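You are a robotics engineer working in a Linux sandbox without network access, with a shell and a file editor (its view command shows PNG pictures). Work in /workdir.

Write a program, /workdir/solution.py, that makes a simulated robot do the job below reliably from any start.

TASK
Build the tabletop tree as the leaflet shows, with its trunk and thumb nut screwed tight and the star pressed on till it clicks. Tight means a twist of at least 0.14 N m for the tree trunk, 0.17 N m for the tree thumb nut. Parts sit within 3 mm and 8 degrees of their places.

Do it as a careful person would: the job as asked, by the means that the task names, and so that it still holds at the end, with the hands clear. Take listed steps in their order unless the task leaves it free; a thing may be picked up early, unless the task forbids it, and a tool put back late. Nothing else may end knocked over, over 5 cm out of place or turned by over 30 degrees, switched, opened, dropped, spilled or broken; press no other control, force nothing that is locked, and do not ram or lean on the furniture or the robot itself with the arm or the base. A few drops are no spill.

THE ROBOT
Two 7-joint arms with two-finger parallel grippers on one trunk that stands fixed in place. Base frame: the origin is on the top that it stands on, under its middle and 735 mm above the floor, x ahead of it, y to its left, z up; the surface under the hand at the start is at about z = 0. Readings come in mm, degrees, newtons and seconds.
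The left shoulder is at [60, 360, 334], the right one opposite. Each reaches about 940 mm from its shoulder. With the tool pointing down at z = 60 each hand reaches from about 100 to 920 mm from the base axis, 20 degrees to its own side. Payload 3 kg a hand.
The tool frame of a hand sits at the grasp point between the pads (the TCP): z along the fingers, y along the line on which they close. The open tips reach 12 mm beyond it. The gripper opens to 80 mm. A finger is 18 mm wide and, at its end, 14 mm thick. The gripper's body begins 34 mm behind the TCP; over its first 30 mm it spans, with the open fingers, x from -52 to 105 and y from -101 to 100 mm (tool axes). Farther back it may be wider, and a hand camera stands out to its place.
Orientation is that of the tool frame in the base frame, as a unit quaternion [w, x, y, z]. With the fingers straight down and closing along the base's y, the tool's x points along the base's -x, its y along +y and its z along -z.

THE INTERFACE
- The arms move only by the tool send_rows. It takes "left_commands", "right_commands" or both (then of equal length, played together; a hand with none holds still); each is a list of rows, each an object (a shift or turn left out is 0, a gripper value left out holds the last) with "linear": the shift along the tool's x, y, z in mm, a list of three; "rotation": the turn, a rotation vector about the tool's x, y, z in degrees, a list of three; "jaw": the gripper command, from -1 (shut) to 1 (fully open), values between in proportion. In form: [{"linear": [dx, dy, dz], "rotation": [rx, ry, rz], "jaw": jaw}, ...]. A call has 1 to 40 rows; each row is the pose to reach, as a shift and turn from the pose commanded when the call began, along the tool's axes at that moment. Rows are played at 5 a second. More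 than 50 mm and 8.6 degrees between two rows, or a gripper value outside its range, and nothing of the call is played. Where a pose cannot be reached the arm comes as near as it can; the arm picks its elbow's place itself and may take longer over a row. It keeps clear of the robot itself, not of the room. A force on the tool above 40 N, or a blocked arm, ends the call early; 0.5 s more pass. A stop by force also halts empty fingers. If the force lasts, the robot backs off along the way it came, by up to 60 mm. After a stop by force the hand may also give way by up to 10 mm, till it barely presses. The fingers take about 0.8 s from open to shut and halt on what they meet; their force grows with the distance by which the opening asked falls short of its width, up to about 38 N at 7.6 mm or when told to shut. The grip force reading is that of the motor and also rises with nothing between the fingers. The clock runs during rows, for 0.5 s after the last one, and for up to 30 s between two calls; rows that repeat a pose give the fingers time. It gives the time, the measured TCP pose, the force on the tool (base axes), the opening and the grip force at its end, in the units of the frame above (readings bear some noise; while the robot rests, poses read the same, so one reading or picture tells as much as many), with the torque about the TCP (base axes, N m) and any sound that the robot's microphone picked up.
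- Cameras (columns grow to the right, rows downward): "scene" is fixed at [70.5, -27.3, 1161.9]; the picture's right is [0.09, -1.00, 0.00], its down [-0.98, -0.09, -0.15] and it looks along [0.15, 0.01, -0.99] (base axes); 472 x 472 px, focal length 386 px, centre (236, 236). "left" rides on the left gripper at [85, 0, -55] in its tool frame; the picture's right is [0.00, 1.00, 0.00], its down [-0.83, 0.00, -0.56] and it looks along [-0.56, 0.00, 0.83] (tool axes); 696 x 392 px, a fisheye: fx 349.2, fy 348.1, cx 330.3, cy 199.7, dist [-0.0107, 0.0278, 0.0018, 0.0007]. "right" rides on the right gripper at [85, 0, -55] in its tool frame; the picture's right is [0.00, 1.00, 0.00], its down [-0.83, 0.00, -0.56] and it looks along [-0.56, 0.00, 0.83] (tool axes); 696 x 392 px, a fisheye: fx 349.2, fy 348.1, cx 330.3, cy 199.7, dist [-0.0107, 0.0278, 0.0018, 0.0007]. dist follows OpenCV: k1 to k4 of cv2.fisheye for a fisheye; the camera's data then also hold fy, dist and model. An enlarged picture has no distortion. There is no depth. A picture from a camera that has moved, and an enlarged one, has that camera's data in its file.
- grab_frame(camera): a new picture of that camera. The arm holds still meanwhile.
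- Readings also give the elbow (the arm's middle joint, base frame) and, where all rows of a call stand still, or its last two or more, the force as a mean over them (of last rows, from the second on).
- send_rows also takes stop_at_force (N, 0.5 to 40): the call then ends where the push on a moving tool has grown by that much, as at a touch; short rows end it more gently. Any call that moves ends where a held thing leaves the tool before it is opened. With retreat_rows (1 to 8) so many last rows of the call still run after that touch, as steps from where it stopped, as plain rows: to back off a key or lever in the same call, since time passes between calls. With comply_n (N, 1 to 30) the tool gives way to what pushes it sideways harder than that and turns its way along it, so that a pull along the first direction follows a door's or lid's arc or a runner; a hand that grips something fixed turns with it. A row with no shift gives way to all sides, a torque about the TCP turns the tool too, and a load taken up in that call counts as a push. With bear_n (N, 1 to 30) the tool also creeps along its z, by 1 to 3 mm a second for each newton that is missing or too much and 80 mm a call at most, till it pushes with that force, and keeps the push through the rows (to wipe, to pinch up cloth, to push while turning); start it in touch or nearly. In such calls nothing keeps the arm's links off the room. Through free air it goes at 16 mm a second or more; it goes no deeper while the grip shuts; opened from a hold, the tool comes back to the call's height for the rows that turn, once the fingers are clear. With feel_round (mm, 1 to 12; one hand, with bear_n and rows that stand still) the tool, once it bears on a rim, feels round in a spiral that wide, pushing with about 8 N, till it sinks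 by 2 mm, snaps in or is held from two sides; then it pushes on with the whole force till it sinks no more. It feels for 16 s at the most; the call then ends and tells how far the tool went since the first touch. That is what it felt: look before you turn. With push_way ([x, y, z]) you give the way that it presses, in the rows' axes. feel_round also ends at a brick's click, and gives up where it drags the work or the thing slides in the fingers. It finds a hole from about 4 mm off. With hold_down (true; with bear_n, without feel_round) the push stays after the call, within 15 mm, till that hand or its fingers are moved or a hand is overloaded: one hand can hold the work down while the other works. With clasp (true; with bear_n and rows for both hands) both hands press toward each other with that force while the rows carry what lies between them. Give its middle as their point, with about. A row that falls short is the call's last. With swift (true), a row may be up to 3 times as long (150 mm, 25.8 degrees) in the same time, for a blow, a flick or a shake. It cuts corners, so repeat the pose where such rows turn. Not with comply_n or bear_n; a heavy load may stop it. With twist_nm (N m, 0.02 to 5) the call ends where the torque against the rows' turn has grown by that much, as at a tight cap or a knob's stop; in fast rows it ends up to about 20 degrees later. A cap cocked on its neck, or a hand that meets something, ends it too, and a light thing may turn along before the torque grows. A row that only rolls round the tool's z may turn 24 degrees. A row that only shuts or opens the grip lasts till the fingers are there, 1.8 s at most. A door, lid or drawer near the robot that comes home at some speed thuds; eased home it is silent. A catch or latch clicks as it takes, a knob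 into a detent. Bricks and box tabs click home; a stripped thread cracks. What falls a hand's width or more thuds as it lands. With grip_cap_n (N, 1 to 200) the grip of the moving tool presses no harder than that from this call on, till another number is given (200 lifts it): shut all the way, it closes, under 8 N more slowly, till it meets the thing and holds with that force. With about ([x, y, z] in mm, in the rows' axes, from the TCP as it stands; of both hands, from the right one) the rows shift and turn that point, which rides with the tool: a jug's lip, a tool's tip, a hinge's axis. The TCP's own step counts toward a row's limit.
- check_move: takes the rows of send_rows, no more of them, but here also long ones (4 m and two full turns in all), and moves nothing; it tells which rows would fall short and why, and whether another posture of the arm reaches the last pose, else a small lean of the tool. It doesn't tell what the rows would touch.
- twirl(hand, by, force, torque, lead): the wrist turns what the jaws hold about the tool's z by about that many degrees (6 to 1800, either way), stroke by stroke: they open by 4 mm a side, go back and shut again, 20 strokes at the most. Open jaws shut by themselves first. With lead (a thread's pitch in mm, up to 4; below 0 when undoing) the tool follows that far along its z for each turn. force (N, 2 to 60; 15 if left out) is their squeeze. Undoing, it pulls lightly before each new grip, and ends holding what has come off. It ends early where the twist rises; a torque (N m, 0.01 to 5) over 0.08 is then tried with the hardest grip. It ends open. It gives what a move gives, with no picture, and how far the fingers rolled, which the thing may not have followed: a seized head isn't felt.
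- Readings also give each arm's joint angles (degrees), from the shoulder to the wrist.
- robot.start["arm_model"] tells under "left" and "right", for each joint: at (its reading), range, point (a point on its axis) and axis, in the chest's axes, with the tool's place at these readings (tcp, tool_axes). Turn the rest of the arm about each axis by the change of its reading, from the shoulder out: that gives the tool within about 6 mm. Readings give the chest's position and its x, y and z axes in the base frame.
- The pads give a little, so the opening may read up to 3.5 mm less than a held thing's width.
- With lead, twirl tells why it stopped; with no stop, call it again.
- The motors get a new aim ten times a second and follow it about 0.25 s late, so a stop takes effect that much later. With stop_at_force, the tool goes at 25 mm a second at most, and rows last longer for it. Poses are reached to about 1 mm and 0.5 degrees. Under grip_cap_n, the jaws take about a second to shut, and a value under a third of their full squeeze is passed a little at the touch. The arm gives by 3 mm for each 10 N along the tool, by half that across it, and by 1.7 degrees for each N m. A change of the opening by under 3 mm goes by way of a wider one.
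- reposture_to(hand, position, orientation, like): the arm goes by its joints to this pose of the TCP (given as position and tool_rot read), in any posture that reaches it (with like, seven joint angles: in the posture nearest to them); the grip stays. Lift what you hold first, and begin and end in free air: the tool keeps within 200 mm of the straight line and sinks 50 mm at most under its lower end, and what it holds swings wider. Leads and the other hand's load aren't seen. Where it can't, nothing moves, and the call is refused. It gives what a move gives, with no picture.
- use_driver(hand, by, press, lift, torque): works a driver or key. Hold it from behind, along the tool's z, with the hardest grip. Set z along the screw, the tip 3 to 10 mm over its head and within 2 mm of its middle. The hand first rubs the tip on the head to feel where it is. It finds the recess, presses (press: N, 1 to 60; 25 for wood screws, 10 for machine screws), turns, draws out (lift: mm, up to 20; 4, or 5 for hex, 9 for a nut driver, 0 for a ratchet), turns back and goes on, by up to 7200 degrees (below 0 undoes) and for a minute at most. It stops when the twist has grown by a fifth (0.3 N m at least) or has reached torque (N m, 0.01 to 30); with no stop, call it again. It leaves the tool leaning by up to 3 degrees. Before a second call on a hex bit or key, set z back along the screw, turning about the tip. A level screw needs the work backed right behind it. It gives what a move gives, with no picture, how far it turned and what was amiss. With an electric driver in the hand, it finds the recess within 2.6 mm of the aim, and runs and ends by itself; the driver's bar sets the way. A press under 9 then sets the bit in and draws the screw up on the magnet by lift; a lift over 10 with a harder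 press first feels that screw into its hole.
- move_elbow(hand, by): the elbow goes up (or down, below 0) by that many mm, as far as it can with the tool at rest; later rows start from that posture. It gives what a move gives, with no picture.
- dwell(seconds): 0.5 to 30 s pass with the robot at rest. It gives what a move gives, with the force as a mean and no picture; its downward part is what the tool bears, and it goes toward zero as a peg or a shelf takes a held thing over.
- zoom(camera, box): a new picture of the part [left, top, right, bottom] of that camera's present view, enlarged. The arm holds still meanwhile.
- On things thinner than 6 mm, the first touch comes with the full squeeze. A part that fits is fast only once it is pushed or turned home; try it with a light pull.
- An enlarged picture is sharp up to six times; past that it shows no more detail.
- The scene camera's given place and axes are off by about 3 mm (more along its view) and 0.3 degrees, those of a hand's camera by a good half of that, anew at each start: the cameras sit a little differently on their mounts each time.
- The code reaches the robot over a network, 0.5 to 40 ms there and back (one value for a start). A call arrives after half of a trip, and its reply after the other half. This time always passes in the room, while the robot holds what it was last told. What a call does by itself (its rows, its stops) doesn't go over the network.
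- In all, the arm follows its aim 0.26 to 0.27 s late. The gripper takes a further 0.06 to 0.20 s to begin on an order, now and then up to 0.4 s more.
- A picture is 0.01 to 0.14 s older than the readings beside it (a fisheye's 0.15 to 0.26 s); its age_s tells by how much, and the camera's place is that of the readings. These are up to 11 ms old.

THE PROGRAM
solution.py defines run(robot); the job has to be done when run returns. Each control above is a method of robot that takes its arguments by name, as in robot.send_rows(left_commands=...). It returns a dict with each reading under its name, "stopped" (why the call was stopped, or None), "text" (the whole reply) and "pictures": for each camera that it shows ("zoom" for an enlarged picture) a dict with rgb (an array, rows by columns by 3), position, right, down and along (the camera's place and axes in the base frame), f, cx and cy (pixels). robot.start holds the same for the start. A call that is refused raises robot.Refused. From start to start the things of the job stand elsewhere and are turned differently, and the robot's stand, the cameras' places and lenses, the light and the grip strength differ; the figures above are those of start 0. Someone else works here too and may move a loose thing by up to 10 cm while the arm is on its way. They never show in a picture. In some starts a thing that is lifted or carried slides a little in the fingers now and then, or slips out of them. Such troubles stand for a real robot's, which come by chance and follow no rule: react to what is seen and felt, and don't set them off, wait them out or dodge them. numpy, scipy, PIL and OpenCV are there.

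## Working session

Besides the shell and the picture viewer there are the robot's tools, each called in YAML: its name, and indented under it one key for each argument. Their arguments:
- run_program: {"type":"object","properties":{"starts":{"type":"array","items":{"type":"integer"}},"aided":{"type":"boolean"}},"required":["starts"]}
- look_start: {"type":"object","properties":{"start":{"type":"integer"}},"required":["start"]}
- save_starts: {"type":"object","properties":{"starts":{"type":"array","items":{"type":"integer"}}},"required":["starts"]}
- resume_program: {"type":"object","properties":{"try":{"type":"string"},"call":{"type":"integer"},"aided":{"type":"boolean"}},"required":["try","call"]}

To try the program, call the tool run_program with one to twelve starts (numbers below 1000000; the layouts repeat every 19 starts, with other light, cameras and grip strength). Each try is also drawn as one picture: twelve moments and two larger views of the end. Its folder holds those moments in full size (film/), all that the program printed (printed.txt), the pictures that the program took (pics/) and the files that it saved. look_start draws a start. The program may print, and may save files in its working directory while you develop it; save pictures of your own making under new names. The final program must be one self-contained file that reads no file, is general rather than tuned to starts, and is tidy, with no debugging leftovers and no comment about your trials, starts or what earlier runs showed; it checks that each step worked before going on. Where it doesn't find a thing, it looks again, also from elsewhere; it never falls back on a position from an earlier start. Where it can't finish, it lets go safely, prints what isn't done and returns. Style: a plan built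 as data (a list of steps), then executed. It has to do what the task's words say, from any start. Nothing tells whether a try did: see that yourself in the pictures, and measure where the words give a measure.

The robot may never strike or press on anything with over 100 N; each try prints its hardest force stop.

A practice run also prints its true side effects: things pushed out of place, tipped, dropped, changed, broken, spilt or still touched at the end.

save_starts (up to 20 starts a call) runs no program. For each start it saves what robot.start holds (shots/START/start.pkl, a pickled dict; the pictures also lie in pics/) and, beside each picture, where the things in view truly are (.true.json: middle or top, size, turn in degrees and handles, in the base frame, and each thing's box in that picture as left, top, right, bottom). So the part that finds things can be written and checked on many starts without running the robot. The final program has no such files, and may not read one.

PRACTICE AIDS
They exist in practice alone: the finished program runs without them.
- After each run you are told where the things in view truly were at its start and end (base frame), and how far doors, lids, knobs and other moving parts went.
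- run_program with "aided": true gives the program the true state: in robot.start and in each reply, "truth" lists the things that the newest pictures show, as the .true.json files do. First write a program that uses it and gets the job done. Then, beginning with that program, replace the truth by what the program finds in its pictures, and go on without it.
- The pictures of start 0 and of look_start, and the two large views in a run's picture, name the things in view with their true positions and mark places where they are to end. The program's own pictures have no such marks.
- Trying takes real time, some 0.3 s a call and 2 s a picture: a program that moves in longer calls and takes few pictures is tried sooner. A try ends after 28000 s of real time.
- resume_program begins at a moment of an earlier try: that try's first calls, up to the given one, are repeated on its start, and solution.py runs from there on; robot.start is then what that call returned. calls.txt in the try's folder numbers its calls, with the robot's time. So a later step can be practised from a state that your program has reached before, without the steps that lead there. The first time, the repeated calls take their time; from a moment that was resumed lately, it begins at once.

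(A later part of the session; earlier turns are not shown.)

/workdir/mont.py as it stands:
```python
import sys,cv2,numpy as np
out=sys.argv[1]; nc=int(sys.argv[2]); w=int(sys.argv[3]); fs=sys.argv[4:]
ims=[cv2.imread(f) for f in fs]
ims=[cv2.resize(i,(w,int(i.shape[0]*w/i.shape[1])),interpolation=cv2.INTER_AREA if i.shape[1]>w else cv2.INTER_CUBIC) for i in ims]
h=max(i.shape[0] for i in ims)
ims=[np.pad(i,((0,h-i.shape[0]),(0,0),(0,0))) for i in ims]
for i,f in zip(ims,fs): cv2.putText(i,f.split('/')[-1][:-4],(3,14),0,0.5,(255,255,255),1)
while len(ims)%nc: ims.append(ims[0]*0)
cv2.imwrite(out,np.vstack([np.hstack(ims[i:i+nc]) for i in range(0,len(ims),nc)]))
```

View /workdir/start0/pics/000_scene.png

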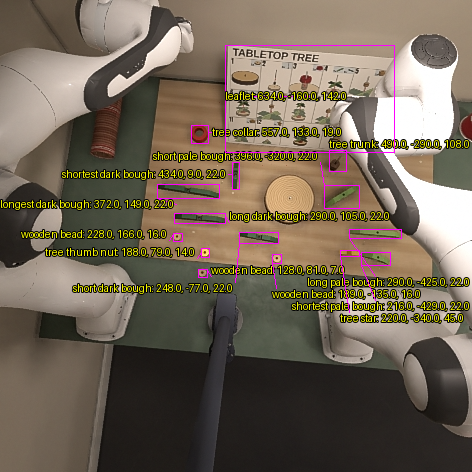

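```bash
cd /workdir && ls runs/004_start0/pics/ && ls tmp && cat tmp/mos.py && python mont.py tmp/m.png 4 400 runs/004_start0/pics/*_zoom.png
```

```text
000_left.json
000_left.png
000_right.json
000_right.png
000_scene.json
000_scene.png
003_right.json
003_right.png
004_zoom.json
004_zoom.png
005_zoom.json
005_zoom.png
009_right.json
009_right.png
010_zoom.json
010_zoom.png
013_right.json
013_right.png
014_zoom.json
014_zoom.png
020_right.json
020_right.png
021_zoom.json
021_zoom.png
026_left.json
026_left.png
027_zoom.json
027_zoom.png
032_left.json
032_left.png
033_zoom.json
033_zoom.png
034_zoom.json
034_zoom.png
039_left.json
039_left.png
040_zoom.json
040_zoom.png
043_zoom.json
043_zoom.png
046_zoom.json
046_zoom.png
g.py
m.png
mos.py
ov.py
ov0.png
ov1.png
import sys; sys.path.insert(0,'/workdir')
from dev import *
out=[]
for s in (0,17):
    recs,T,B=pickle.load(open(f'runs/014_start{s}/recs.pkl','rb'))
    xs,ys=np.meshgrid(np.arange(800,-60,-1.),np.arange(700,-700,-1.),indexing='ij')
    P=np.stack([xs,ys,xs*0+16],-1).reshape(-1,3)
    best=np.full(xs.shape,1e9); im=np.zeros(xs.shape+(3,),np.uint8)
    for r in recs:
        if r['tag']!='survey': continue
        pic=r['pic']; uv=project(pic,P).reshape(*xs.shape,2).astype(np.float32)
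        d=(P-pic['position']); ang=np.degrees(np.arctan2(d@pic['down'],d@pic['along'])).reshape(xs.shape)
        ok=(uv>=0).all(-1)&(uv<695).all(-1)&(ang<13.5)&(ang>-33)
        c=np.where(ok,np.hypot(d[:,0],d[:,1]).reshape(xs.shape),1e9)
        w=cv2.remap(pic['rgb'],uv[...,0],uv[...,1],cv2.INTER_LINEAR)
        m=c<best; im[m]=w[m]; best[m]=c[m]
    out.append(im)
cv2.imwrite('tmp/m.png',np.vstack(out)[:,:,::-1])
```

View /workdir/tmp/m.png

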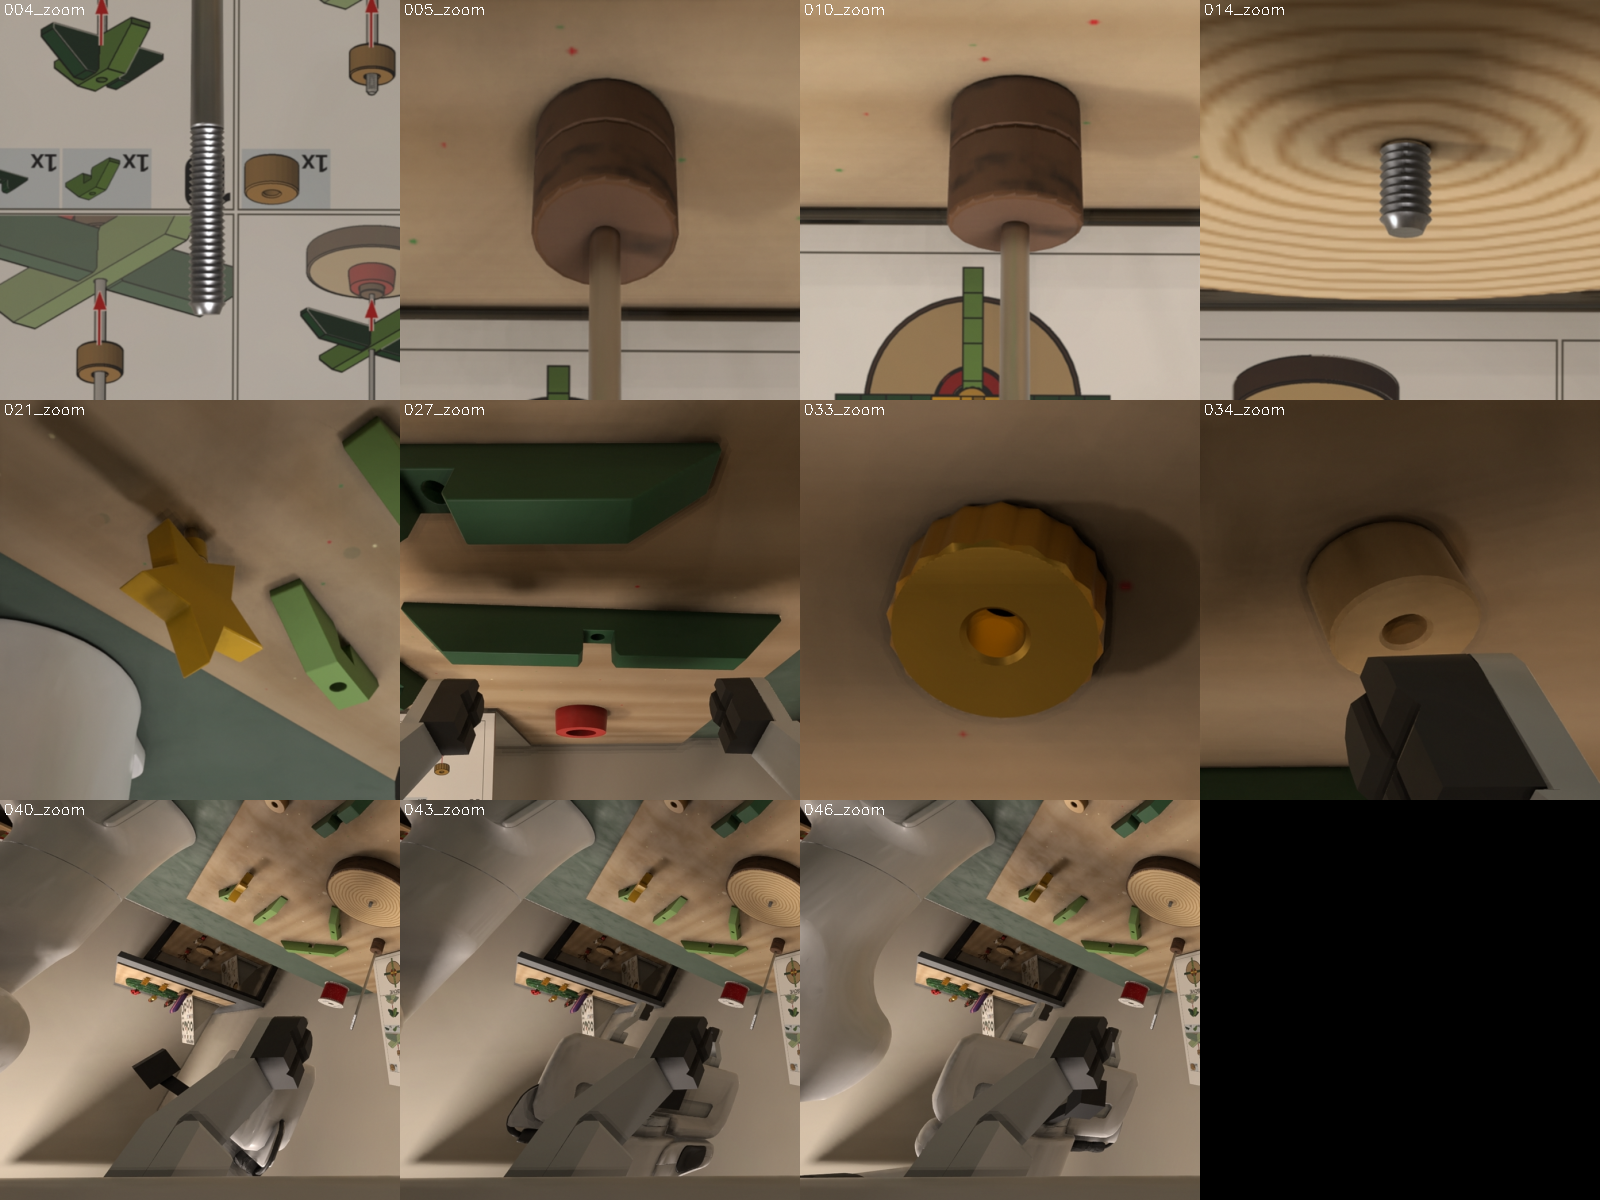

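```bash
cd /workdir && cat runs/004_start0/pics/027_zoom.json; echo; python - <<'E'
import pickle,numpy as np
recs,T,B=pickle.load(open('runs/014_start0/recs.pkl','rb'))
r=recs[9]; print({k:v for k,v in r['pic'].items() if k!='rgb'}); print(r['read'])
s=pickle.load(open('shots/0/start.pkl','rb')); print(s.keys()); print(s['arm_model']); print({k:v for k,v in s['pictures']['left'].items() if k!='rgb'})
E
head -30 runs/014_start0/log.txt
```

```text
{"position": [241.1, 147.9, 93.4], "right": [0.0033, 1.0, 0.0019], "down": [0.5879, -0.0036, 0.8089], "along": [0.8089, -0.0015, -0.5879], "f": 507.3, "cx": 341.8, "cy": 342.6, "age_s": 0.167}
{'position': array([ 343.2, -153.6,  326.7]), 'right': array([ 0.6524,  0.7579, -0.0021]), 'down': array([ 0.736 , -0.6328,  0.2404]), 'along': array([ 0.1808, -0.1585, -0.9707]), 'f': 1076.6, 'cx': 288.9, 'cy': 544.6, 'age_s': 0.178}
{'stopped': None, 't': 11.1, 'left_position': [388.6, -193.2, 244.9], 'left_tool_rot': [-0.167, 0.343, 0.923, 0.06], 'left_wrist_force': [0.4, 1.6, 0.7], 'left_ft_torque': [0.02, 0.04, -0.04], 'left_finger_gap': 80.0, 'left_finger_force': 0.0, 'left_joint angles': [31.8, 38.9, 35.2, 79.9, -13.1, 86.3, 26.5], 'left_elbow': [247.8, 188.8, 539.2], 'left hand out of reach, approached as far as the arm can': 'row 6 (row 6: the arm would meet the other arm; short by 4.0 mm and 4.0 degrees)', 'right_position': [400.0, -378.6, 399.6], 'right_tool_rot': [-0.002, 0.0, 1.0, 0.001], 'right_wrist_force': [-0.5, -0.5, -0.2], 'right_ft_torque': [0.03, -0.03, 0.0], 'right_finger_gap': 80.2, 'right_finger_force': 0.2, 'right_joint angles': [1.7, -39.9, -4.0, 145.2, -2.6, 74.9, -0.6], 'right_elbow': [-75.5, -367.8, 634.2], "left joints allow a turn about the tool's z of": [260.0, -100.0], 'chest position': [-0.1, 0.0, 333.9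], 'chest axes': [[1.0, -0.0001, 0.0], [0.0001, 1.0, 0.0], [0.0, 0.0, 1.0]]}
dict_keys(['stopped', 'text', 't', 'left_position', 'left_tool_rot', 'left_wrist_force', 'left_ft_torque', 'left_finger_gap', 'left_finger_force', 'left_joint angles', 'left_elbow', 'right_position', 'right_tool_rot', 'right_wrist_force', 'right_ft_torque', 'right_finger_gap', 'right_finger_force', 'right_joint angles', 'right_elbow', 'chest position', 'chest axes', 'pictures', 'arm_model'])
{'left': {'at': [9.03, 4.05, 5.33, 113.9, -0.42, 62.08, 14.54], 'range': [[-164.0, 164.0], [-99.0, 99.0], [-164.0, 164.0], [6.0, 174.0], [-164.0, 164.0], [-33.0, 179.0], [-209.0, 119.0]], 'point': [[60.0, 360.0, 0.0], [60.0, 360.0, 0.0], [82.0, 356.5, 315.2], [161.7, 336.1, 309.5], [527.7, 241.8, 202.5], [527.7, 241.8, 202.5], [612.9, 219.7, 95.5]], 'axis': [[0.0, 0.0, -1.0], [0.1569, 0.9876, 0.0], [-0.0697, 0.0111, -0.9975], [0.2477, 0.9688, -0.0065], [-0.8553, 0.2218, 0.4683], [0.2511, 0.968, 0.0], [0.0, 0.0, 1.0]], 'slides': [False, False, False, False, False, False, False], 'tcp': [612.9, 219.7, -4.5], 'tool_axes': [[-1.0, 0.0, 0.0], [0.0, 1.0, 0.0], [0.0, 0.0, -1.0]]}, 'right': {'at': [4.83, -25.56, 4.53, 142.65, 2.2, 62.84, 7.92], 'range': [[-164.0, 164.0], [-99.0, 99.0], [-164.0, 164.0], [6.0, 174.0], [-164.0, 164.0], [-33.0, 179.0], [-209.0, 119.0]], 'point': [[60.0, -360.0, 0.0], [60.0, -360.0, 0.0], [-75.8, -371.5, 285.1], [-2.5, -358.7, 320.6], [372.8, -303.3, 218.7], [372.8, -303.3, 218.7], [460.0, -291.2, 111.7]], 'axis': [[0.0, 0.0, 1.0], [-0.0842, 0.9964, 0.0], [-0.4299, -0.0363, 0.9022], [-0.155, 0.9873, -0.0341], [0.8813, 0.1226, -0.4564], [-0.1378, 0.9905, 0.0], [0.0001, 0.0, -1.0]], 'slides': [False, False, False, False, False, False, False], 'tcp': [460.0, -291.2, 11.7], 'tool_axes': [[-1.0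, 0.0001, -0.0001], [0.0001, 1.0, 0.0], [0.0001, 0.0, -1.0]]}}
{'position': array([528.1, 219.6, 384.8]), 'right': array([4.e-04, 1.e+00, 7.e-04]), 'down': array([ 8.258e-01, -8.000e-04,  5.639e-01]), 'along': array([ 5.639e-01,  3.000e-04, -8.258e-01]), 'f': 349.2, 'cx': 330.3, 'cy': 199.7, 'fy': 348.1, 'dist': array([-0.0107,  0.0278,  0.0018,  0.0007]), 'model': 'fisheye', 'age_s': 0.176}
1 send_rows 1.2 | 
     left [613.1, 219.5, 401.0] yp [0. 0.] el [149.7, 339.0, 645.5] q [9.0, 1.7, 5.4, 106.2, -0.2, 72.1, 14.4] F [-0.2, -0.7, 0.3] gap 80.0
     right [460.1, -291.2, 400.6] yp [0. 0.] el [-13.1, -360.4, 651.9] q [4.8, -27.5, 4.3, 136.1, 2.1, 71.3, 7.9] F [0.1, 0.6, 0.2] gap 80.2
3 send_rows 3.1 | 
     left [545.4, 229.2, 434.8] yp [ 0. 24.] el [170.3, 337.8, 642.2] q [8.1, 5.2, 4.9, 94.4, 5.1, 103.8, 13.2] F [0.0, 0.2, -0.3] gap 80.0
     right [545.6, -230.2, 433.3] yp [-0. 24.] el [169.6, -340.7, 641.4] q [6.3, 5.2, 6.7, 94.6, 5.0, 103.6, 13.2] F [0.2, -0.2, 0.1] gap 80.2
6 zoom None | 1.80 times; it has an f, cx and cy of its own
10 zoom None | 1.80 times; it has an f, cx and cy of its own
12 zoom None | 1.80 times; it has an f, cx and cy of its own
14 zoom None | 1.80 times; it has an f, cx and cy of its own
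17 send_rows 5.8 | 
     left [306.0, 231.1, 433.6] yp [ 0. 24.] el [-59.0, 371.0, 635.0] q [11.2, -36.4, 7.3, 135.4, 11.3, 103.8, 16.7] F [-0.6, 1.0, -0.1] gap 80.0
     right [304.6, -231.1, 435.9] yp [ 0. 24.] el [-64.9, -367.5, 634.8] q [9.6, -36.7, 8.7, 135.1, 11.6, 104.5, 16.2] F [0.8, -0.4, 0.1] gap 80.2
19 zoom None | 1.80 times; it has an f, cx and cy of its own
21 zoom None | 1.80 times; it has an f, cx and cy of its own
23 zoom None | 1.80 times; it has an f, cx and cy of its own
25 zoom None | 1.80 times; it has an f, cx and cy of its own
27 send_rows 9.3 | 
     left [369.5, -159.3, 255.7] yp [-0.   9.9] el [193.9, 238.0, 604.8] q [26.8, 20.0, 33.3, 106.4, -2.9, 62.2, 60.5] F [0.5, -0.4, -1.1] gap 80.0
     right [400.0, -378.4, 399.6] yp [-0.   0.2] el [-75.5, -367.8, 634.2] q [1.8, -39.9, -4.0, 145.2, -2.6, 74.8, -0.6] F [0.2, 0.3, -1.2] gap 80.2
29 zoom None | 3.15 times; it has an f, cx and cy of its own
32 send_rows 11.1 | 
     left [388.6, -193.2, 244.9] yp [-40.7  20.4] el [247.8, 188.8, 539.2] q [31.8, 38.9, 35.2, 79.9, -13.1, 86.3, 26.5] F [0.4, 1.6, 0.7] gap 80.0
34 zoom None | 3.08 times; it has an f, cx and cy of its own
36 send_rows 14.0 | 
     left [472.8, -123.8, 252.1] yp [-120.1    5.2] el [245.2, 266.3, 584.6] q [9.8, 28.2, 47.3, 101.6, -28.4, 63.5, -52.3] F [0.1, -0.2, 0.3] gap 80.0
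38 zoom None | 3.49 times; it has an f, cx and cy of its own
40 send_rows 16.8 | 
     left [229.2, -169.8, 331.2] yp [-39.8 -10.3] el [56.8, 287.0, 655.5] q [17.3, -4.8, 55.5, 124.4, -2.1, 49.6, 34.5] F [-0.1, 0.2, 0.1] gap 80.0
42 zoom None | 3.93 times; it has an f, cx and cy of its own
```

```bash
cd /workdir && python - <<'E'
import pickle,numpy as np,cv2
rows=[]
for s in (0,15):
    recs,T,B=pickle.load(open(f'runs/014_start{s}/recs.pkl','rb'))
    ims=[cv2.resize(r['pic']['rgb'],(400,400),interpolation=cv2.INTER_AREA) for r in recs[:8]]
    rows+= [np.hstack(ims[:4]),np.hstack(ims[4:])]
cv2.imwrite('tmp/m.png',np.vstack(rows)[:,:,::-1])
E
```

```text
(no output)
```

View /workdir/tmp/m.png

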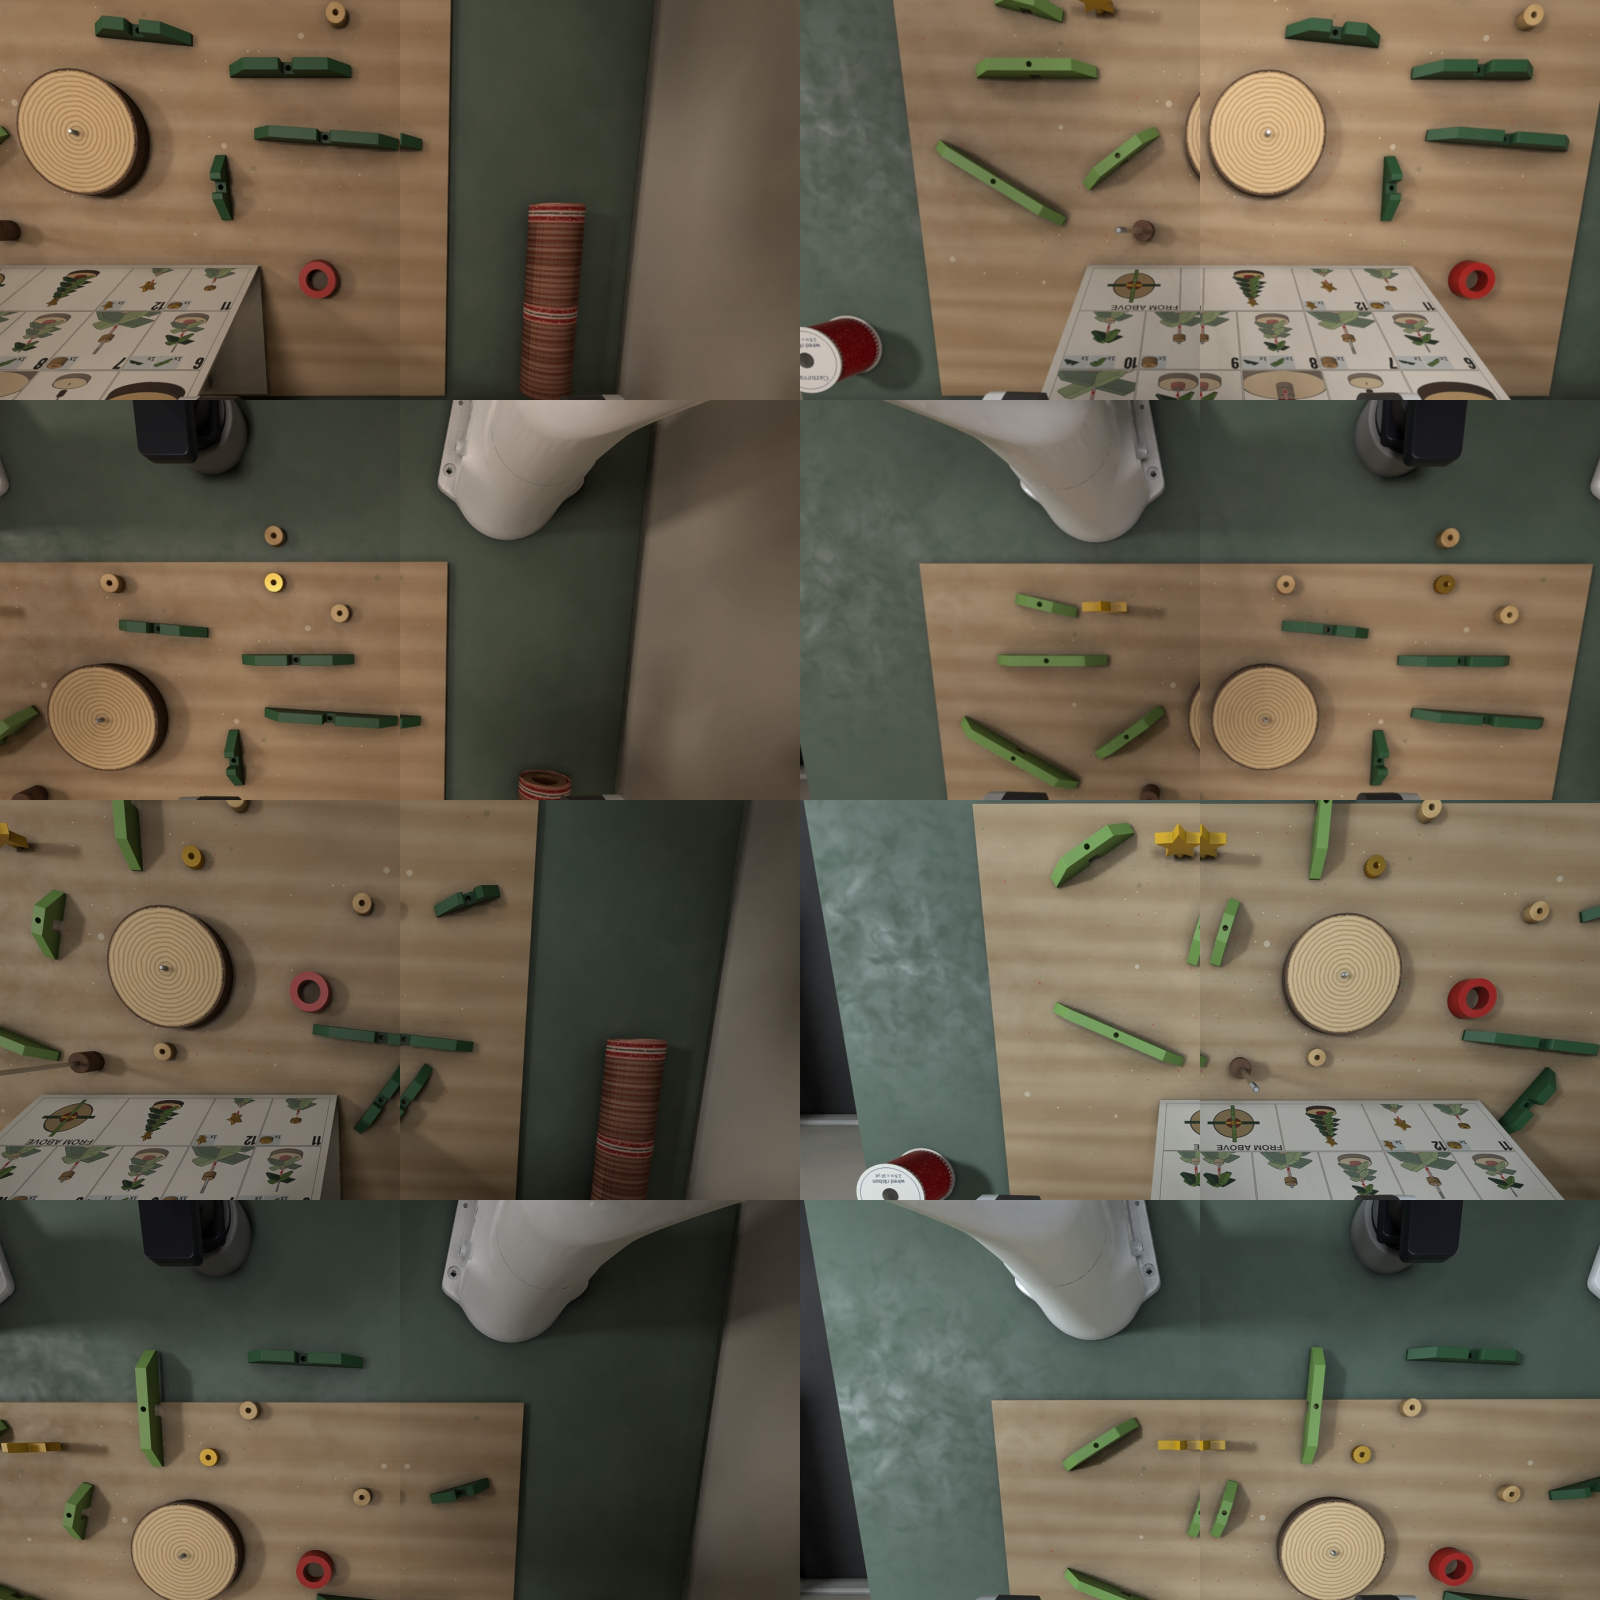

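```bash
cd /workdir && python mont.py tmp/m.png 2 696 runs/004_start0/pics/021_zoom.png runs/004_start0/pics/027_zoom.png runs/004_start0/pics/026_left.png runs/004_start0/pics/032_left.png
```

```text
(no output)
```

View /workdir/tmp/m.png

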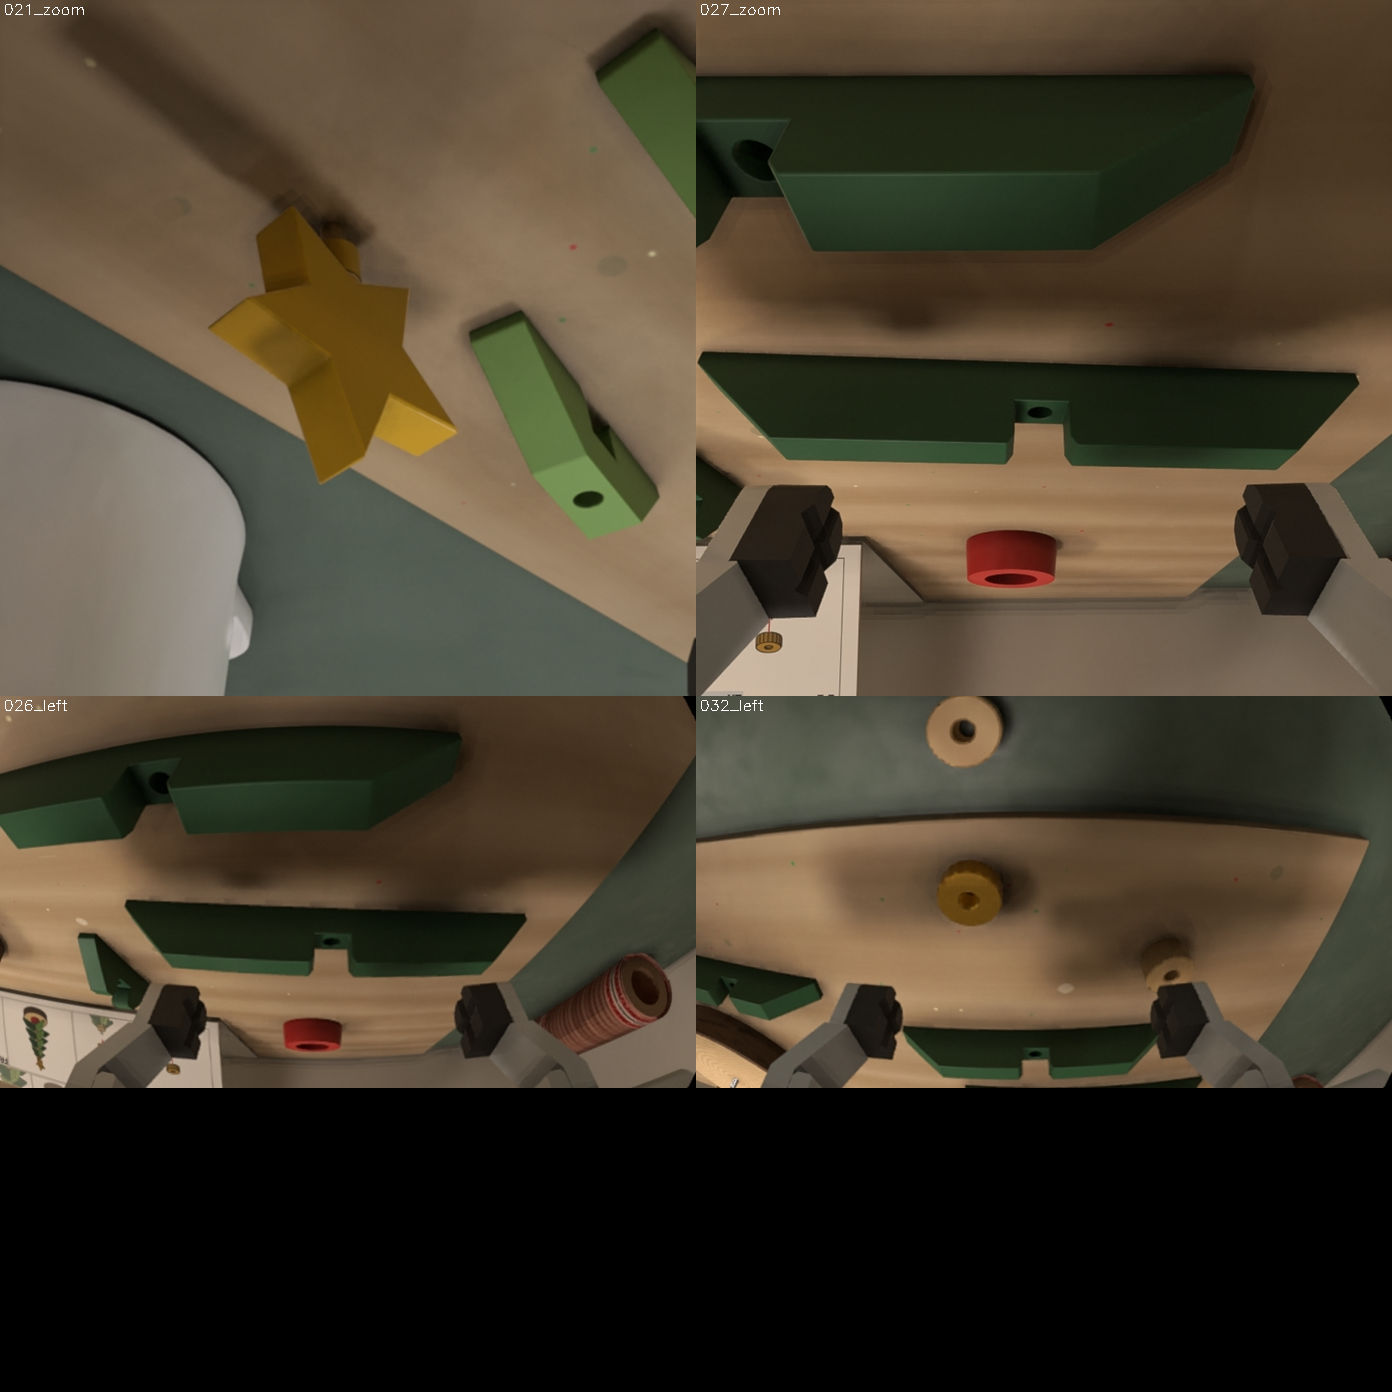

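```bash
mkdir -p /workdir/src && cd /workdir/src && cat > a_geometry.py <<'E'
"""Builds the tabletop tree with two arms, from the pictures of the hand cameras.

Lengths are in mm, angles in degrees, poses are 4 x 4 matrices in the base frame.
"""
import itertools
from dataclasses import dataclass, field

import cv2
import numpy as np
from scipy.spatial import ConvexHull, cKDTree
from scipy.spatial.transform import Rotation

# ---------------------------------------------------------------- poses


def make_pose(axes, place):
    pose = np.eye(4)
    pose[:3, :3], pose[:3, 3] = axes, place
    return pose


def shift(x=0.0, y=0.0, z=0.0):
    return make_pose(np.eye(3), (x, y, z))


def twist(step):
    """The pose of a shift and a rotation vector, given as six numbers."""
    return make_pose(cv2.Rodrigues(np.radians(np.array(step[3:], float)))[0], step[:3])


def untwist(pose):
    return np.r_[pose[:3, 3], Rotation.from_matrix(pose[:3, :3]).as_rotvec(degrees=True)]


def turn(x=0.0, y=0.0, z=0.0):
    return twist([0, 0, 0, x, y, z])


def inv(pose):
    return make_pose(pose[:3, :3].T, -pose[:3, :3].T @ pose[:3, 3])


def apply(pose, points):
    return np.asarray(points, float) @ pose[:3, :3].T + pose[:3, 3]


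def origin(pose):
    return pose[:3, 3].copy()


def heading(pose):
    return np.degrees(np.arctan2(pose[1, 0], pose[0, 0]))


def lean(pose):
    return np.degrees(np.arccos(np.clip(pose[2, 2], -1, 1)))


def wrap(angle, period=360):
    return (angle + period / 2) % period - period / 2


def norm(vectors):
    return np.linalg.norm(vectors, axis=-1)


def unit(vectors):
    return vectors / (norm(vectors)[..., None] + 1e-12)


def pointing(yaw, pitch):
    """Fingers down, the camera behind them as seen along yaw. Pitch raises the camera."""
    return turn(z=yaw) @ turn(y=180 + pitch)


E
cat > b_shapes.py <<'E'
# ---------------------------------------------------------------- shapes


def line(start, end, spacing):
    """Samples of a straight edge, each a point and a direction."""
    start, end = np.array(start, float), np.array(end, float)
    count = max(1, round(norm(end - start) / spacing))
    points = start + np.outer((np.arange(count) + 0.5) / count, end - start)
    return np.stack([points, np.tile(unit(end - start), (count, 1))], 1)


def ring(radius, z, count=48):
    """Samples of a round edge about the z axis."""
    angle = np.arange(count) * 2 * np.pi / count
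    cos, sin = np.cos(angle), np.sin(angle)
    return np.stack([np.c_[radius * cos, radius * sin, 0 * cos + z], np.c_[-sin, cos, 0 * cos]], 1)


def drum(radius, low, high):
    return np.vstack([ring(radius, z, 16)[:, 0] for z in (low, high)])


def box(xs, ys, zs):
    return np.array(list(itertools.product(xs, ys, zs)), float)


def slab(profile, half):
    """The corners of a profile in x and z that is drawn out along y."""
    return np.array([(x, y, z) for x, z in profile for y in (-half, half)], float)


def slab_edges(profile, half, spacing):
    edges = []
    for (x0, z0), (x1, z1) in zip(profile, profile[1:] + profile[:1]):
        edges += [line((x0, y, z0), (x1, y, z1), spacing) for y in (-half, half)]
        edges.append(line((x0, -half, z0), (x0, half, z0), spacing))
    return edges


def surface(corners, spacing):
    """Points spread over a convex solid."""
    points = []
    for a, b, c in corners[ConvexHull(corners).simplices]:
        count = int(max(norm(b - a), norm(c - a), norm(c - b)) / spacing * 2) + 1
        u, v = np.array(np.triu_indices(count + 1)) / count
        points.append(a + np.outer(u, b - a) + np.outer(1 - v, c - a))
    points = np.vstack(points)
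    return points[np.unique(np.round(points / spacing), axis=0, return_index=True)[1]]


class Shape:
    """Convex solids, the edges that show in a picture, and barrels whose sides show too."""

    def __init__(self, solids, edges=(), barrels=(), spacing=4.0):
        self.planes = [np.unique(ConvexHull(s).equations.round(5), axis=0) for s in solids]
        self.corners = np.vstack(solids)
        self.skin = np.vstack([surface(s, spacing) for s in solids])
        self.middle = (self.corners.min(0) + self.corners.max(0)) / 2
        self.radius = norm(self.corners - self.middle).max()
        self.edges = np.vstack([np.zeros((0, 2, 3)), *edges])
        self.barrels = barrels

    def outline(self, eye):
        """The edge samples that are seen from eye."""
        edges = [self.edges]
        for radius, low, high, count in self.barrels:
            if norm(eye[:2]) > 2 * radius:
                for side in (-1, 1):
                    angle = np.arctan2(eye[1], eye[0]) + side * np.arccos(radius / norm(eye[:2]))
                    x, y = radius * np.cos(angle), radius * np.sin(angle)
                    edges.append(line((x, y, low), (x, y, high), (high - low) / count))
        edges = np.vstack(edges)
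        return edges[~self.hides(edges[:, 0], eye, -0.3)]

    def hides(self, points, eye, margin):
        """Which points lie behind the shape, grown by margin, as seen from eye."""
        hidden = np.zeros(len(points), bool)
        for planes in self.planes:
            near = points @ planes[:, :3].T + planes[:, 3] - margin
            far = planes[:, :3] @ eye + planes[:, 3] - margin
            share = near / (near - far + 1e-12)
            enter = np.where(near > 0, np.where(far > 0, 2, share), 0).max(1)
            leave = np.where((near <= 0) & (far > 0), share, 1).min(1)
            hidden |= enter < leave
        return hidden


def ring_shape(radius, bore, height):
    edges = [ring(r, z, n) for r, n in ((radius, 56), (bore, 32)) for z in (0, height)]
    return Shape([drum(radius, 0, height)], edges, [(radius, 0, height, 8)])


def bough_shape(length, notch_up, slope=30, tip=3, notch=7.3, bore=3.5):
    end, top = length / 2, length / 2 - slope
    wing = [(notch, 0), (end, 0), (end, tip), (top, 26), (notch, 26)]
    half = wing[1:] + [(notch, 13)] if notch_up else [(notch, 13)] + wing[:-1]
    profile = half + [(-x, z) for x, z in reversed(half)]
    low = 0 if notch_up else 13
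    solids = [slab([(side * x, z) for x, z in wing], 7) for side in (-1, 1)]
    solids.append(box((-end / 3, end / 3), (-7, 7), (low, low + 13)) * (0.7, 1, 1))
    holes = [ring(bore, z, 24) for z in (low, low + 13)]
    return Shape(solids, slab_edges(profile, 7, 3) + holes)


def star_shape(outer=30, inner=14, middle=34, half=6):
    angles = np.radians(np.arange(10) * 36)
    radii = np.tile([outer, inner], 5)
    profile = list(zip(radii * np.sin(angles), middle + radii * np.cos(angles)))
    rays = [slab([(0, middle), profile[i - 1], profile[i], profile[i + 1]], half) for i in range(0, 10, 2)]
    return Shape(rays + [drum(5.5, 0, 24)], slab_edges(profile, half, 2) + [ring(5.5, 0, 16)])


BASE_TOP, STUD_TOP = 26, 36
FOOT_TOP, TRUNK_TOP = 26, 197
BASE = Shape([drum(76, 0, BASE_TOP), drum(3, BASE_TOP, STUD_TOP)],
             [ring(75, BASE_TOP, 160), ring(75, 0, 80)], [(75, 0, BASE_TOP, 6)], spacing=6)
TRUNK = Shape([drum(14, 0, FOOT_TOP), drum(3, FOOT_TOP, TRUNK_TOP)],
              [ring(14, 0), ring(14, FOOT_TOP)],
              [(14, 0, FOOT_TOP, 12), (3, FOOT_TOP, TRUNK_TOP - 1, 90)], spacing=3)


E
cat > c_vision.py <<'E'
# ---------------------------------------------------------------- pictures


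def camera_pose(picture):
    axes = np.column_stack([picture["right"], picture["down"], picture["along"]])
    return make_pose(Rotation.from_matrix(axes).as_matrix(), picture["position"])


class Camera:
    """A hand camera: its lens, its given place on the tool, and the correction of that place."""

    def __init__(self, picture, tool):
        self.lens = picture
        self.size = np.array(picture["rgb"].shape[1::-1])
        self.mount = inv(tool) @ camera_pose(picture)
        self.fix = np.eye(4)

    def pixels(self, local):
        """Where points in the camera's frame fall in its whole picture."""
        angle = np.arctan2(norm(local[..., :2]), local[..., 2])[..., None]
        bent = angle * (1 + sum(k * angle ** (2 * i + 2) for i, k in enumerate(self.lens["dist"])))
        return unit(local[..., :2]) * bent * (self.lens["f"], self.lens["fy"]) + (self.lens["cx"], self.lens["cy"])


class View:
    """An enlarged picture, with the things that may hide others in it."""

    def __init__(self, picture, camera, screens=()):
        self.camera, self.screens = camera, list(screens)
        self.rgb = picture["rgb"].astype(np.float32)
        self.f, self.centre = picture["f"], np.array([picture["cx"], picture["cy"]])
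        self.given = camera_pose(picture)
        self.tool = self.given @ inv(camera.mount)
        self.blurs = {}

    @property
    def pose(self):
        return self.given @ self.camera.fix

    def project(self, local):
        return self.f * local[..., :2] / np.maximum(local[..., 2:], 1) + self.centre

    def shows(self, local):
        near, whole = self.project(local), self.camera.pixels(local)
        inside = (near > 3) & (near < np.array(self.rgb.shape[1::-1]) - 4) & (whole > 0) & (whole < self.camera.size)
        return inside.all(-1)

    def scale(self, point):
        """Pixels to the mm at a point."""
        return self.f / max(30, apply(inv(self.pose), point)[2])

    def blurred(self, width):
        level = max(0, round(2 * np.log2(width / 0.8)))
        if level not in self.blurs:
            self.blurs[level] = cv2.GaussianBlur(self.rgb, (0, 0), 0.8 * 2 ** (level / 2))
        return self.blurs[level]

    def outline(self, shape, pose, screens=()):
        """The edge samples of a shape at a pose that this view shows."""
        eye = origin(self.pose)
        edges = shape.outline(apply(inv(pose), eye))
        edges = edges[self.shows(apply(inv(self.pose) @ pose, edges[:, 0]))]
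        for other in [*self.screens, *screens]:
            back = inv(other.pose)
            edges = edges[~other.shape.hides(apply(back @ pose, edges[:, 0]), apply(back, eye), 0.7)]
        return edges

    def trace(self, edges, local):
        """The pixels of edge samples, and the directions across the edges there."""
        pixels = self.project(apply(local, edges[:, 0]))
        along = unit(self.project(apply(local, edges[:, 0] + 0.1 * edges[:, 1])) - pixels)
        return pixels, along[:, ::-1] * (-1, 1)


# Brightness counts for less than colour, as shadows have edges too.
CHANNELS = np.array([[0.33, 0.33, 0.33], [1.6, -1.6, 0], [0.6, 0.6, -1.2]], np.float32).T


def nearest_edges(view, pixels, across, reach):
    """For each sample the offset in pixels to the likeliest edge within reach, and its strength."""
    blur = max(0.8, reach / 6)
    steps = np.linspace(-1.25, 1.25, 21) * reach
    along = across[:, ::-1] * (1, -1)
    colours = 0
    for aside in (-2 * blur, 0, 2 * blur):
        spots = (pixels + aside * along)[:, None] + steps[:, None] * across[:, None]
        colours = colours + cv2.remap(view.blurred(blur), spots.astype(np.float32), None, cv2.INTER_CUBIC,
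                                      borderMode=cv2.BORDER_REPLICATE) / 3
    pace = steps[1] - steps[0]
    slope = norm((colours[:, 2:] - colours[:, :-2]) @ CHANNELS) / (2 * pace)
    before, here, after = slope[:, :-2], slope[:, 1:-1], slope[:, 2:]
    offset = steps[2:-2] + pace * np.clip(0.5 * (before - after) / (before - 2 * here + after - 1e-9), -0.5, 0.5)
    contrast = here * 2.5 * np.hypot(blur, 1) / (colours[:, 2:-2].mean(-1) + 20)
    strength = contrast ** 2 / (contrast ** 2 + 0.12 ** 2) * ((here >= before) & (here >= after))
    best = np.argmax(strength * np.sqrt(contrast) * np.exp(-1.5 * (offset / reach) ** 2), 1)
    rows = np.arange(len(pixels))
    return offset[rows, best], strength[rows, best]


def adjust(shape, views, locate, spread, reaches, screens=()):
    """Fits the numbers x so that the shape at locate(x, view) lies on the edges in the views.

    spread is how far each number may be from zero, reaches how far edges are sought in each round.
    """
    spread = np.array(spread, float)
    x = np.zeros(len(spread))
    for reach in reaches:
        slopes, misses, weights, widths = [], [], [], []
        for view in views:
            pose, back = locate(x, view), inv(view.pose)
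            edges = view.outline(shape, pose, screens)
            if len(edges) < 5:
                continue
            pixels, across = view.trace(edges, back @ pose)
            span = max(3.0, reach * view.scale(apply(pose, edges[:, 0].mean(0))))
            miss, strength = nearest_edges(view, pixels, across, span)
            moved = [view.project(apply(back @ locate(x + 0.01 * step, view), edges[:, 0])) for step in np.eye(len(x))]
            slopes.append(((np.array(moved) - pixels) * across).sum(-1).T / 0.01)
            misses.append(miss)
            weights.append(strength)
            widths.append(np.full(len(miss), span))
        if not slopes:
            break
        slopes, misses, weights, widths = (np.concatenate(v) for v in (slopes, misses, weights, widths))
        change = np.zeros(len(x))
        for tolerance in (0.8, 0.5, 0.3, 0.2, 0.2):
            trust = weights / (1 + ((misses - slopes @ change) / (tolerance * widths)) ** 2) ** 2 / (0.5 * widths) ** 2
            normal = (slopes.T * trust) @ slopes + np.diag(spread ** -2)
            change = np.linalg.solve(normal, slopes.T @ (trust * misses) - x / spread ** 2)
        x = x + change
    return x


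def agreement(shape, pose, views, screens=()):
    """The share of a shape's visible outline that lies on edges in the views."""
    hits = []
    for view in views:
        edges = view.outline(shape, pose, screens)
        if len(edges):
            slack = max(1.3, 0.5 * view.scale(apply(pose, edges[:, 0].mean(0))))
            miss, strength = nearest_edges(view, *view.trace(edges, inv(view.pose) @ pose), 2.5 * slack)
            hits.extend(strength * np.exp(-0.5 * (miss / slack) ** 2))
    return np.sum(hits) / (len(hits) + 5)


def fit(shape, pose, views, spread, reach=2.5, screens=(), frame=None):
    """The pose near the given one that suits the views best. spread is along and about the frame's axes."""
    frame = shift(*apply(pose, shape.middle)) if frame is None else frame
    rest = inv(frame) @ pose

    def locate(x, view=None):
        return frame @ twist(x) @ rest

    return locate(adjust(shape, views, locate, spread, np.geomspace(reach, 0.9, 5), screens))


E
cd .. && cat > tv.py <<'E'
import sys,glob,json,pickle,time,os
exec(''.join(open(f).read() for f in sorted(glob.glob('/workdir/src/[a-d]_*.py'))))
np.set_printoptions(precision=2,suppress=True,linewidth=160)
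def cams(s):
    st=pickle.load(open(f'/workdir/shots/{s%19}/start.pkl','rb'))
    return {h:Camera(st['pictures'][h],make_pose(np.array(st['arm_model'][h]['tool_axes']).T,st[h+'_position'])) for h in ('left','right')}
def loadpic(f):
    d=json.load(open(f[:-4]+'.json')); d={k:np.array(v) if isinstance(v,list) else v for k,v in d.items()}; d['rgb']=cv2.imread(f)[:,:,::-1]; return d
def draw(view,items,crop=True,size=500,gain=1.0,screens=()):
    im=np.clip(view.rgb*gain,0,255).astype(np.uint8)[:,:,::-1].copy(); P=[]
    for sh,p in items:
        e=view.outline(sh,p,screens)
        if len(e): P.append(view.trace(e,inv(view.pose)@p)[0])
    P=np.vstack(P) if P else np.array([[0,0],[695,695.]])
    c=(P.min(0)+P.max(0))/2; r=(P.max(0)-P.min(0)).max()*0.58+6
    if not crop: c=np.array([348,348.]); r=348
    k=size/(2*r); M=np.array([[k,0,-k*(c[0]-r)],[0,k,-k*(c[1]-r)]])
    im=cv2.warpAffine(im,M,(size,size),flags=cv2.INTER_CUBIC)
    for q in P@M[:,:2].T+M[:,2]: cv2.circle(im,tuple((q*16).round().astype(int).tolist()),12,(255,0,255),-1,cv2.LINE_AA,4)
    return im
def tile(ims,nc,out='/workdir/tmp/m.png'):
    ims=list(ims)
    while len(ims)%nc: ims.append(ims[0]*0)
    cv2.imwrite(out,np.vstack([np.hstack(ims[i:i+nc]) for i in range(0,len(ims),nc)]))
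E
cat > tmp/cal.py <<'E'
exec(open('/workdir/tv.py').read())
ims=[]
for s in (0,1,2,8,15,17):
    recs,T,B=pickle.load(open(f'runs/014_start{s}/recs.pkl','rb')); C=cams(s)
    P0=shift(B[0],B[1],9)
    for h in ('left','right'):
        V=[View(r['pic'],C[h]) for r in recs if r['tag']=='cal' and r['hand']==h]
        t=time.time()
        def locate(x,v): return v.pose@inv(twist(x[3:]))@inv(v.pose)@shift(*x[:3])@P0
        x=adjust(BASE,V,locate,[5,5,3,2,2,2,.2,.2,.2],[5,4,3,2,1.5,1,1])
        C[h].fix=twist(x[3:]); P=shift(*x[:3])@P0
        print(s,h,x,'%.2f'%agreement(BASE,P,V),'%.2fs'%(time.time()-t))
        if s==0: ims+=[draw(v,[(BASE,P)],size=400) for v in V]
tile(ims,4)
E
python tmp/cal.py
```

```text
0 left [ 0.05  0.7  -0.11  0.13  1.09 -2.87 -0.03  0.08  0.11] 0.58 0.86s
0 right [ 0.74 -0.74 -0.79 -0.69  0.45 -2.4   0.06 -0.09 -0.05] 0.61 0.57s
1 left [-0.21  0.04 -2.14 -0.15 -1.32 -0.44 -0.3   0.03  0.38] 0.71 0.48s
1 right [-0.87 -1.06 -0.74 -3.02  0.71 -7.33  0.13  0.14 -0.07] 0.49 0.46s
2 left [-0.3   1.01 -2.44  1.74 -0.71 -3.02 -0.09  0.05  0.04] 0.52 0.49s
2 right [ 0.13  0.96 -0.73  1.36  1.19 -4.01 -0.    0.04  0.27] 0.75 0.51s
8 left [ 1.09  0.1  -0.84  0.95  0.58 -0.53  0.14 -0.07 -0.03] 0.61 0.50s
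8 right [ 0.41  0.25 -0.83 -1.79  1.35 -7.29  0.1   0.22  0.14] 0.48 0.51s
15 left [ 0.57 -0.41 -1.43 -1.57 -0.25 -1.32  0.07 -0.08  0.14] 0.49 0.49s
15 right [-0.7   0.57 -4.45  0.74 -0.97 -1.46 -0.1  -0.1   0.31] 0.54 0.61s
17 left [ 0.15 -0.12 -1.18  0.25  0.42 -2.31  0.04 -0.02 -0.18] 0.49 0.57s
17 right [-1.44  0.01 -1.4   0.82 -0.23 -4.76 -0.15 -0.06  0.05] 0.51 0.56s
```

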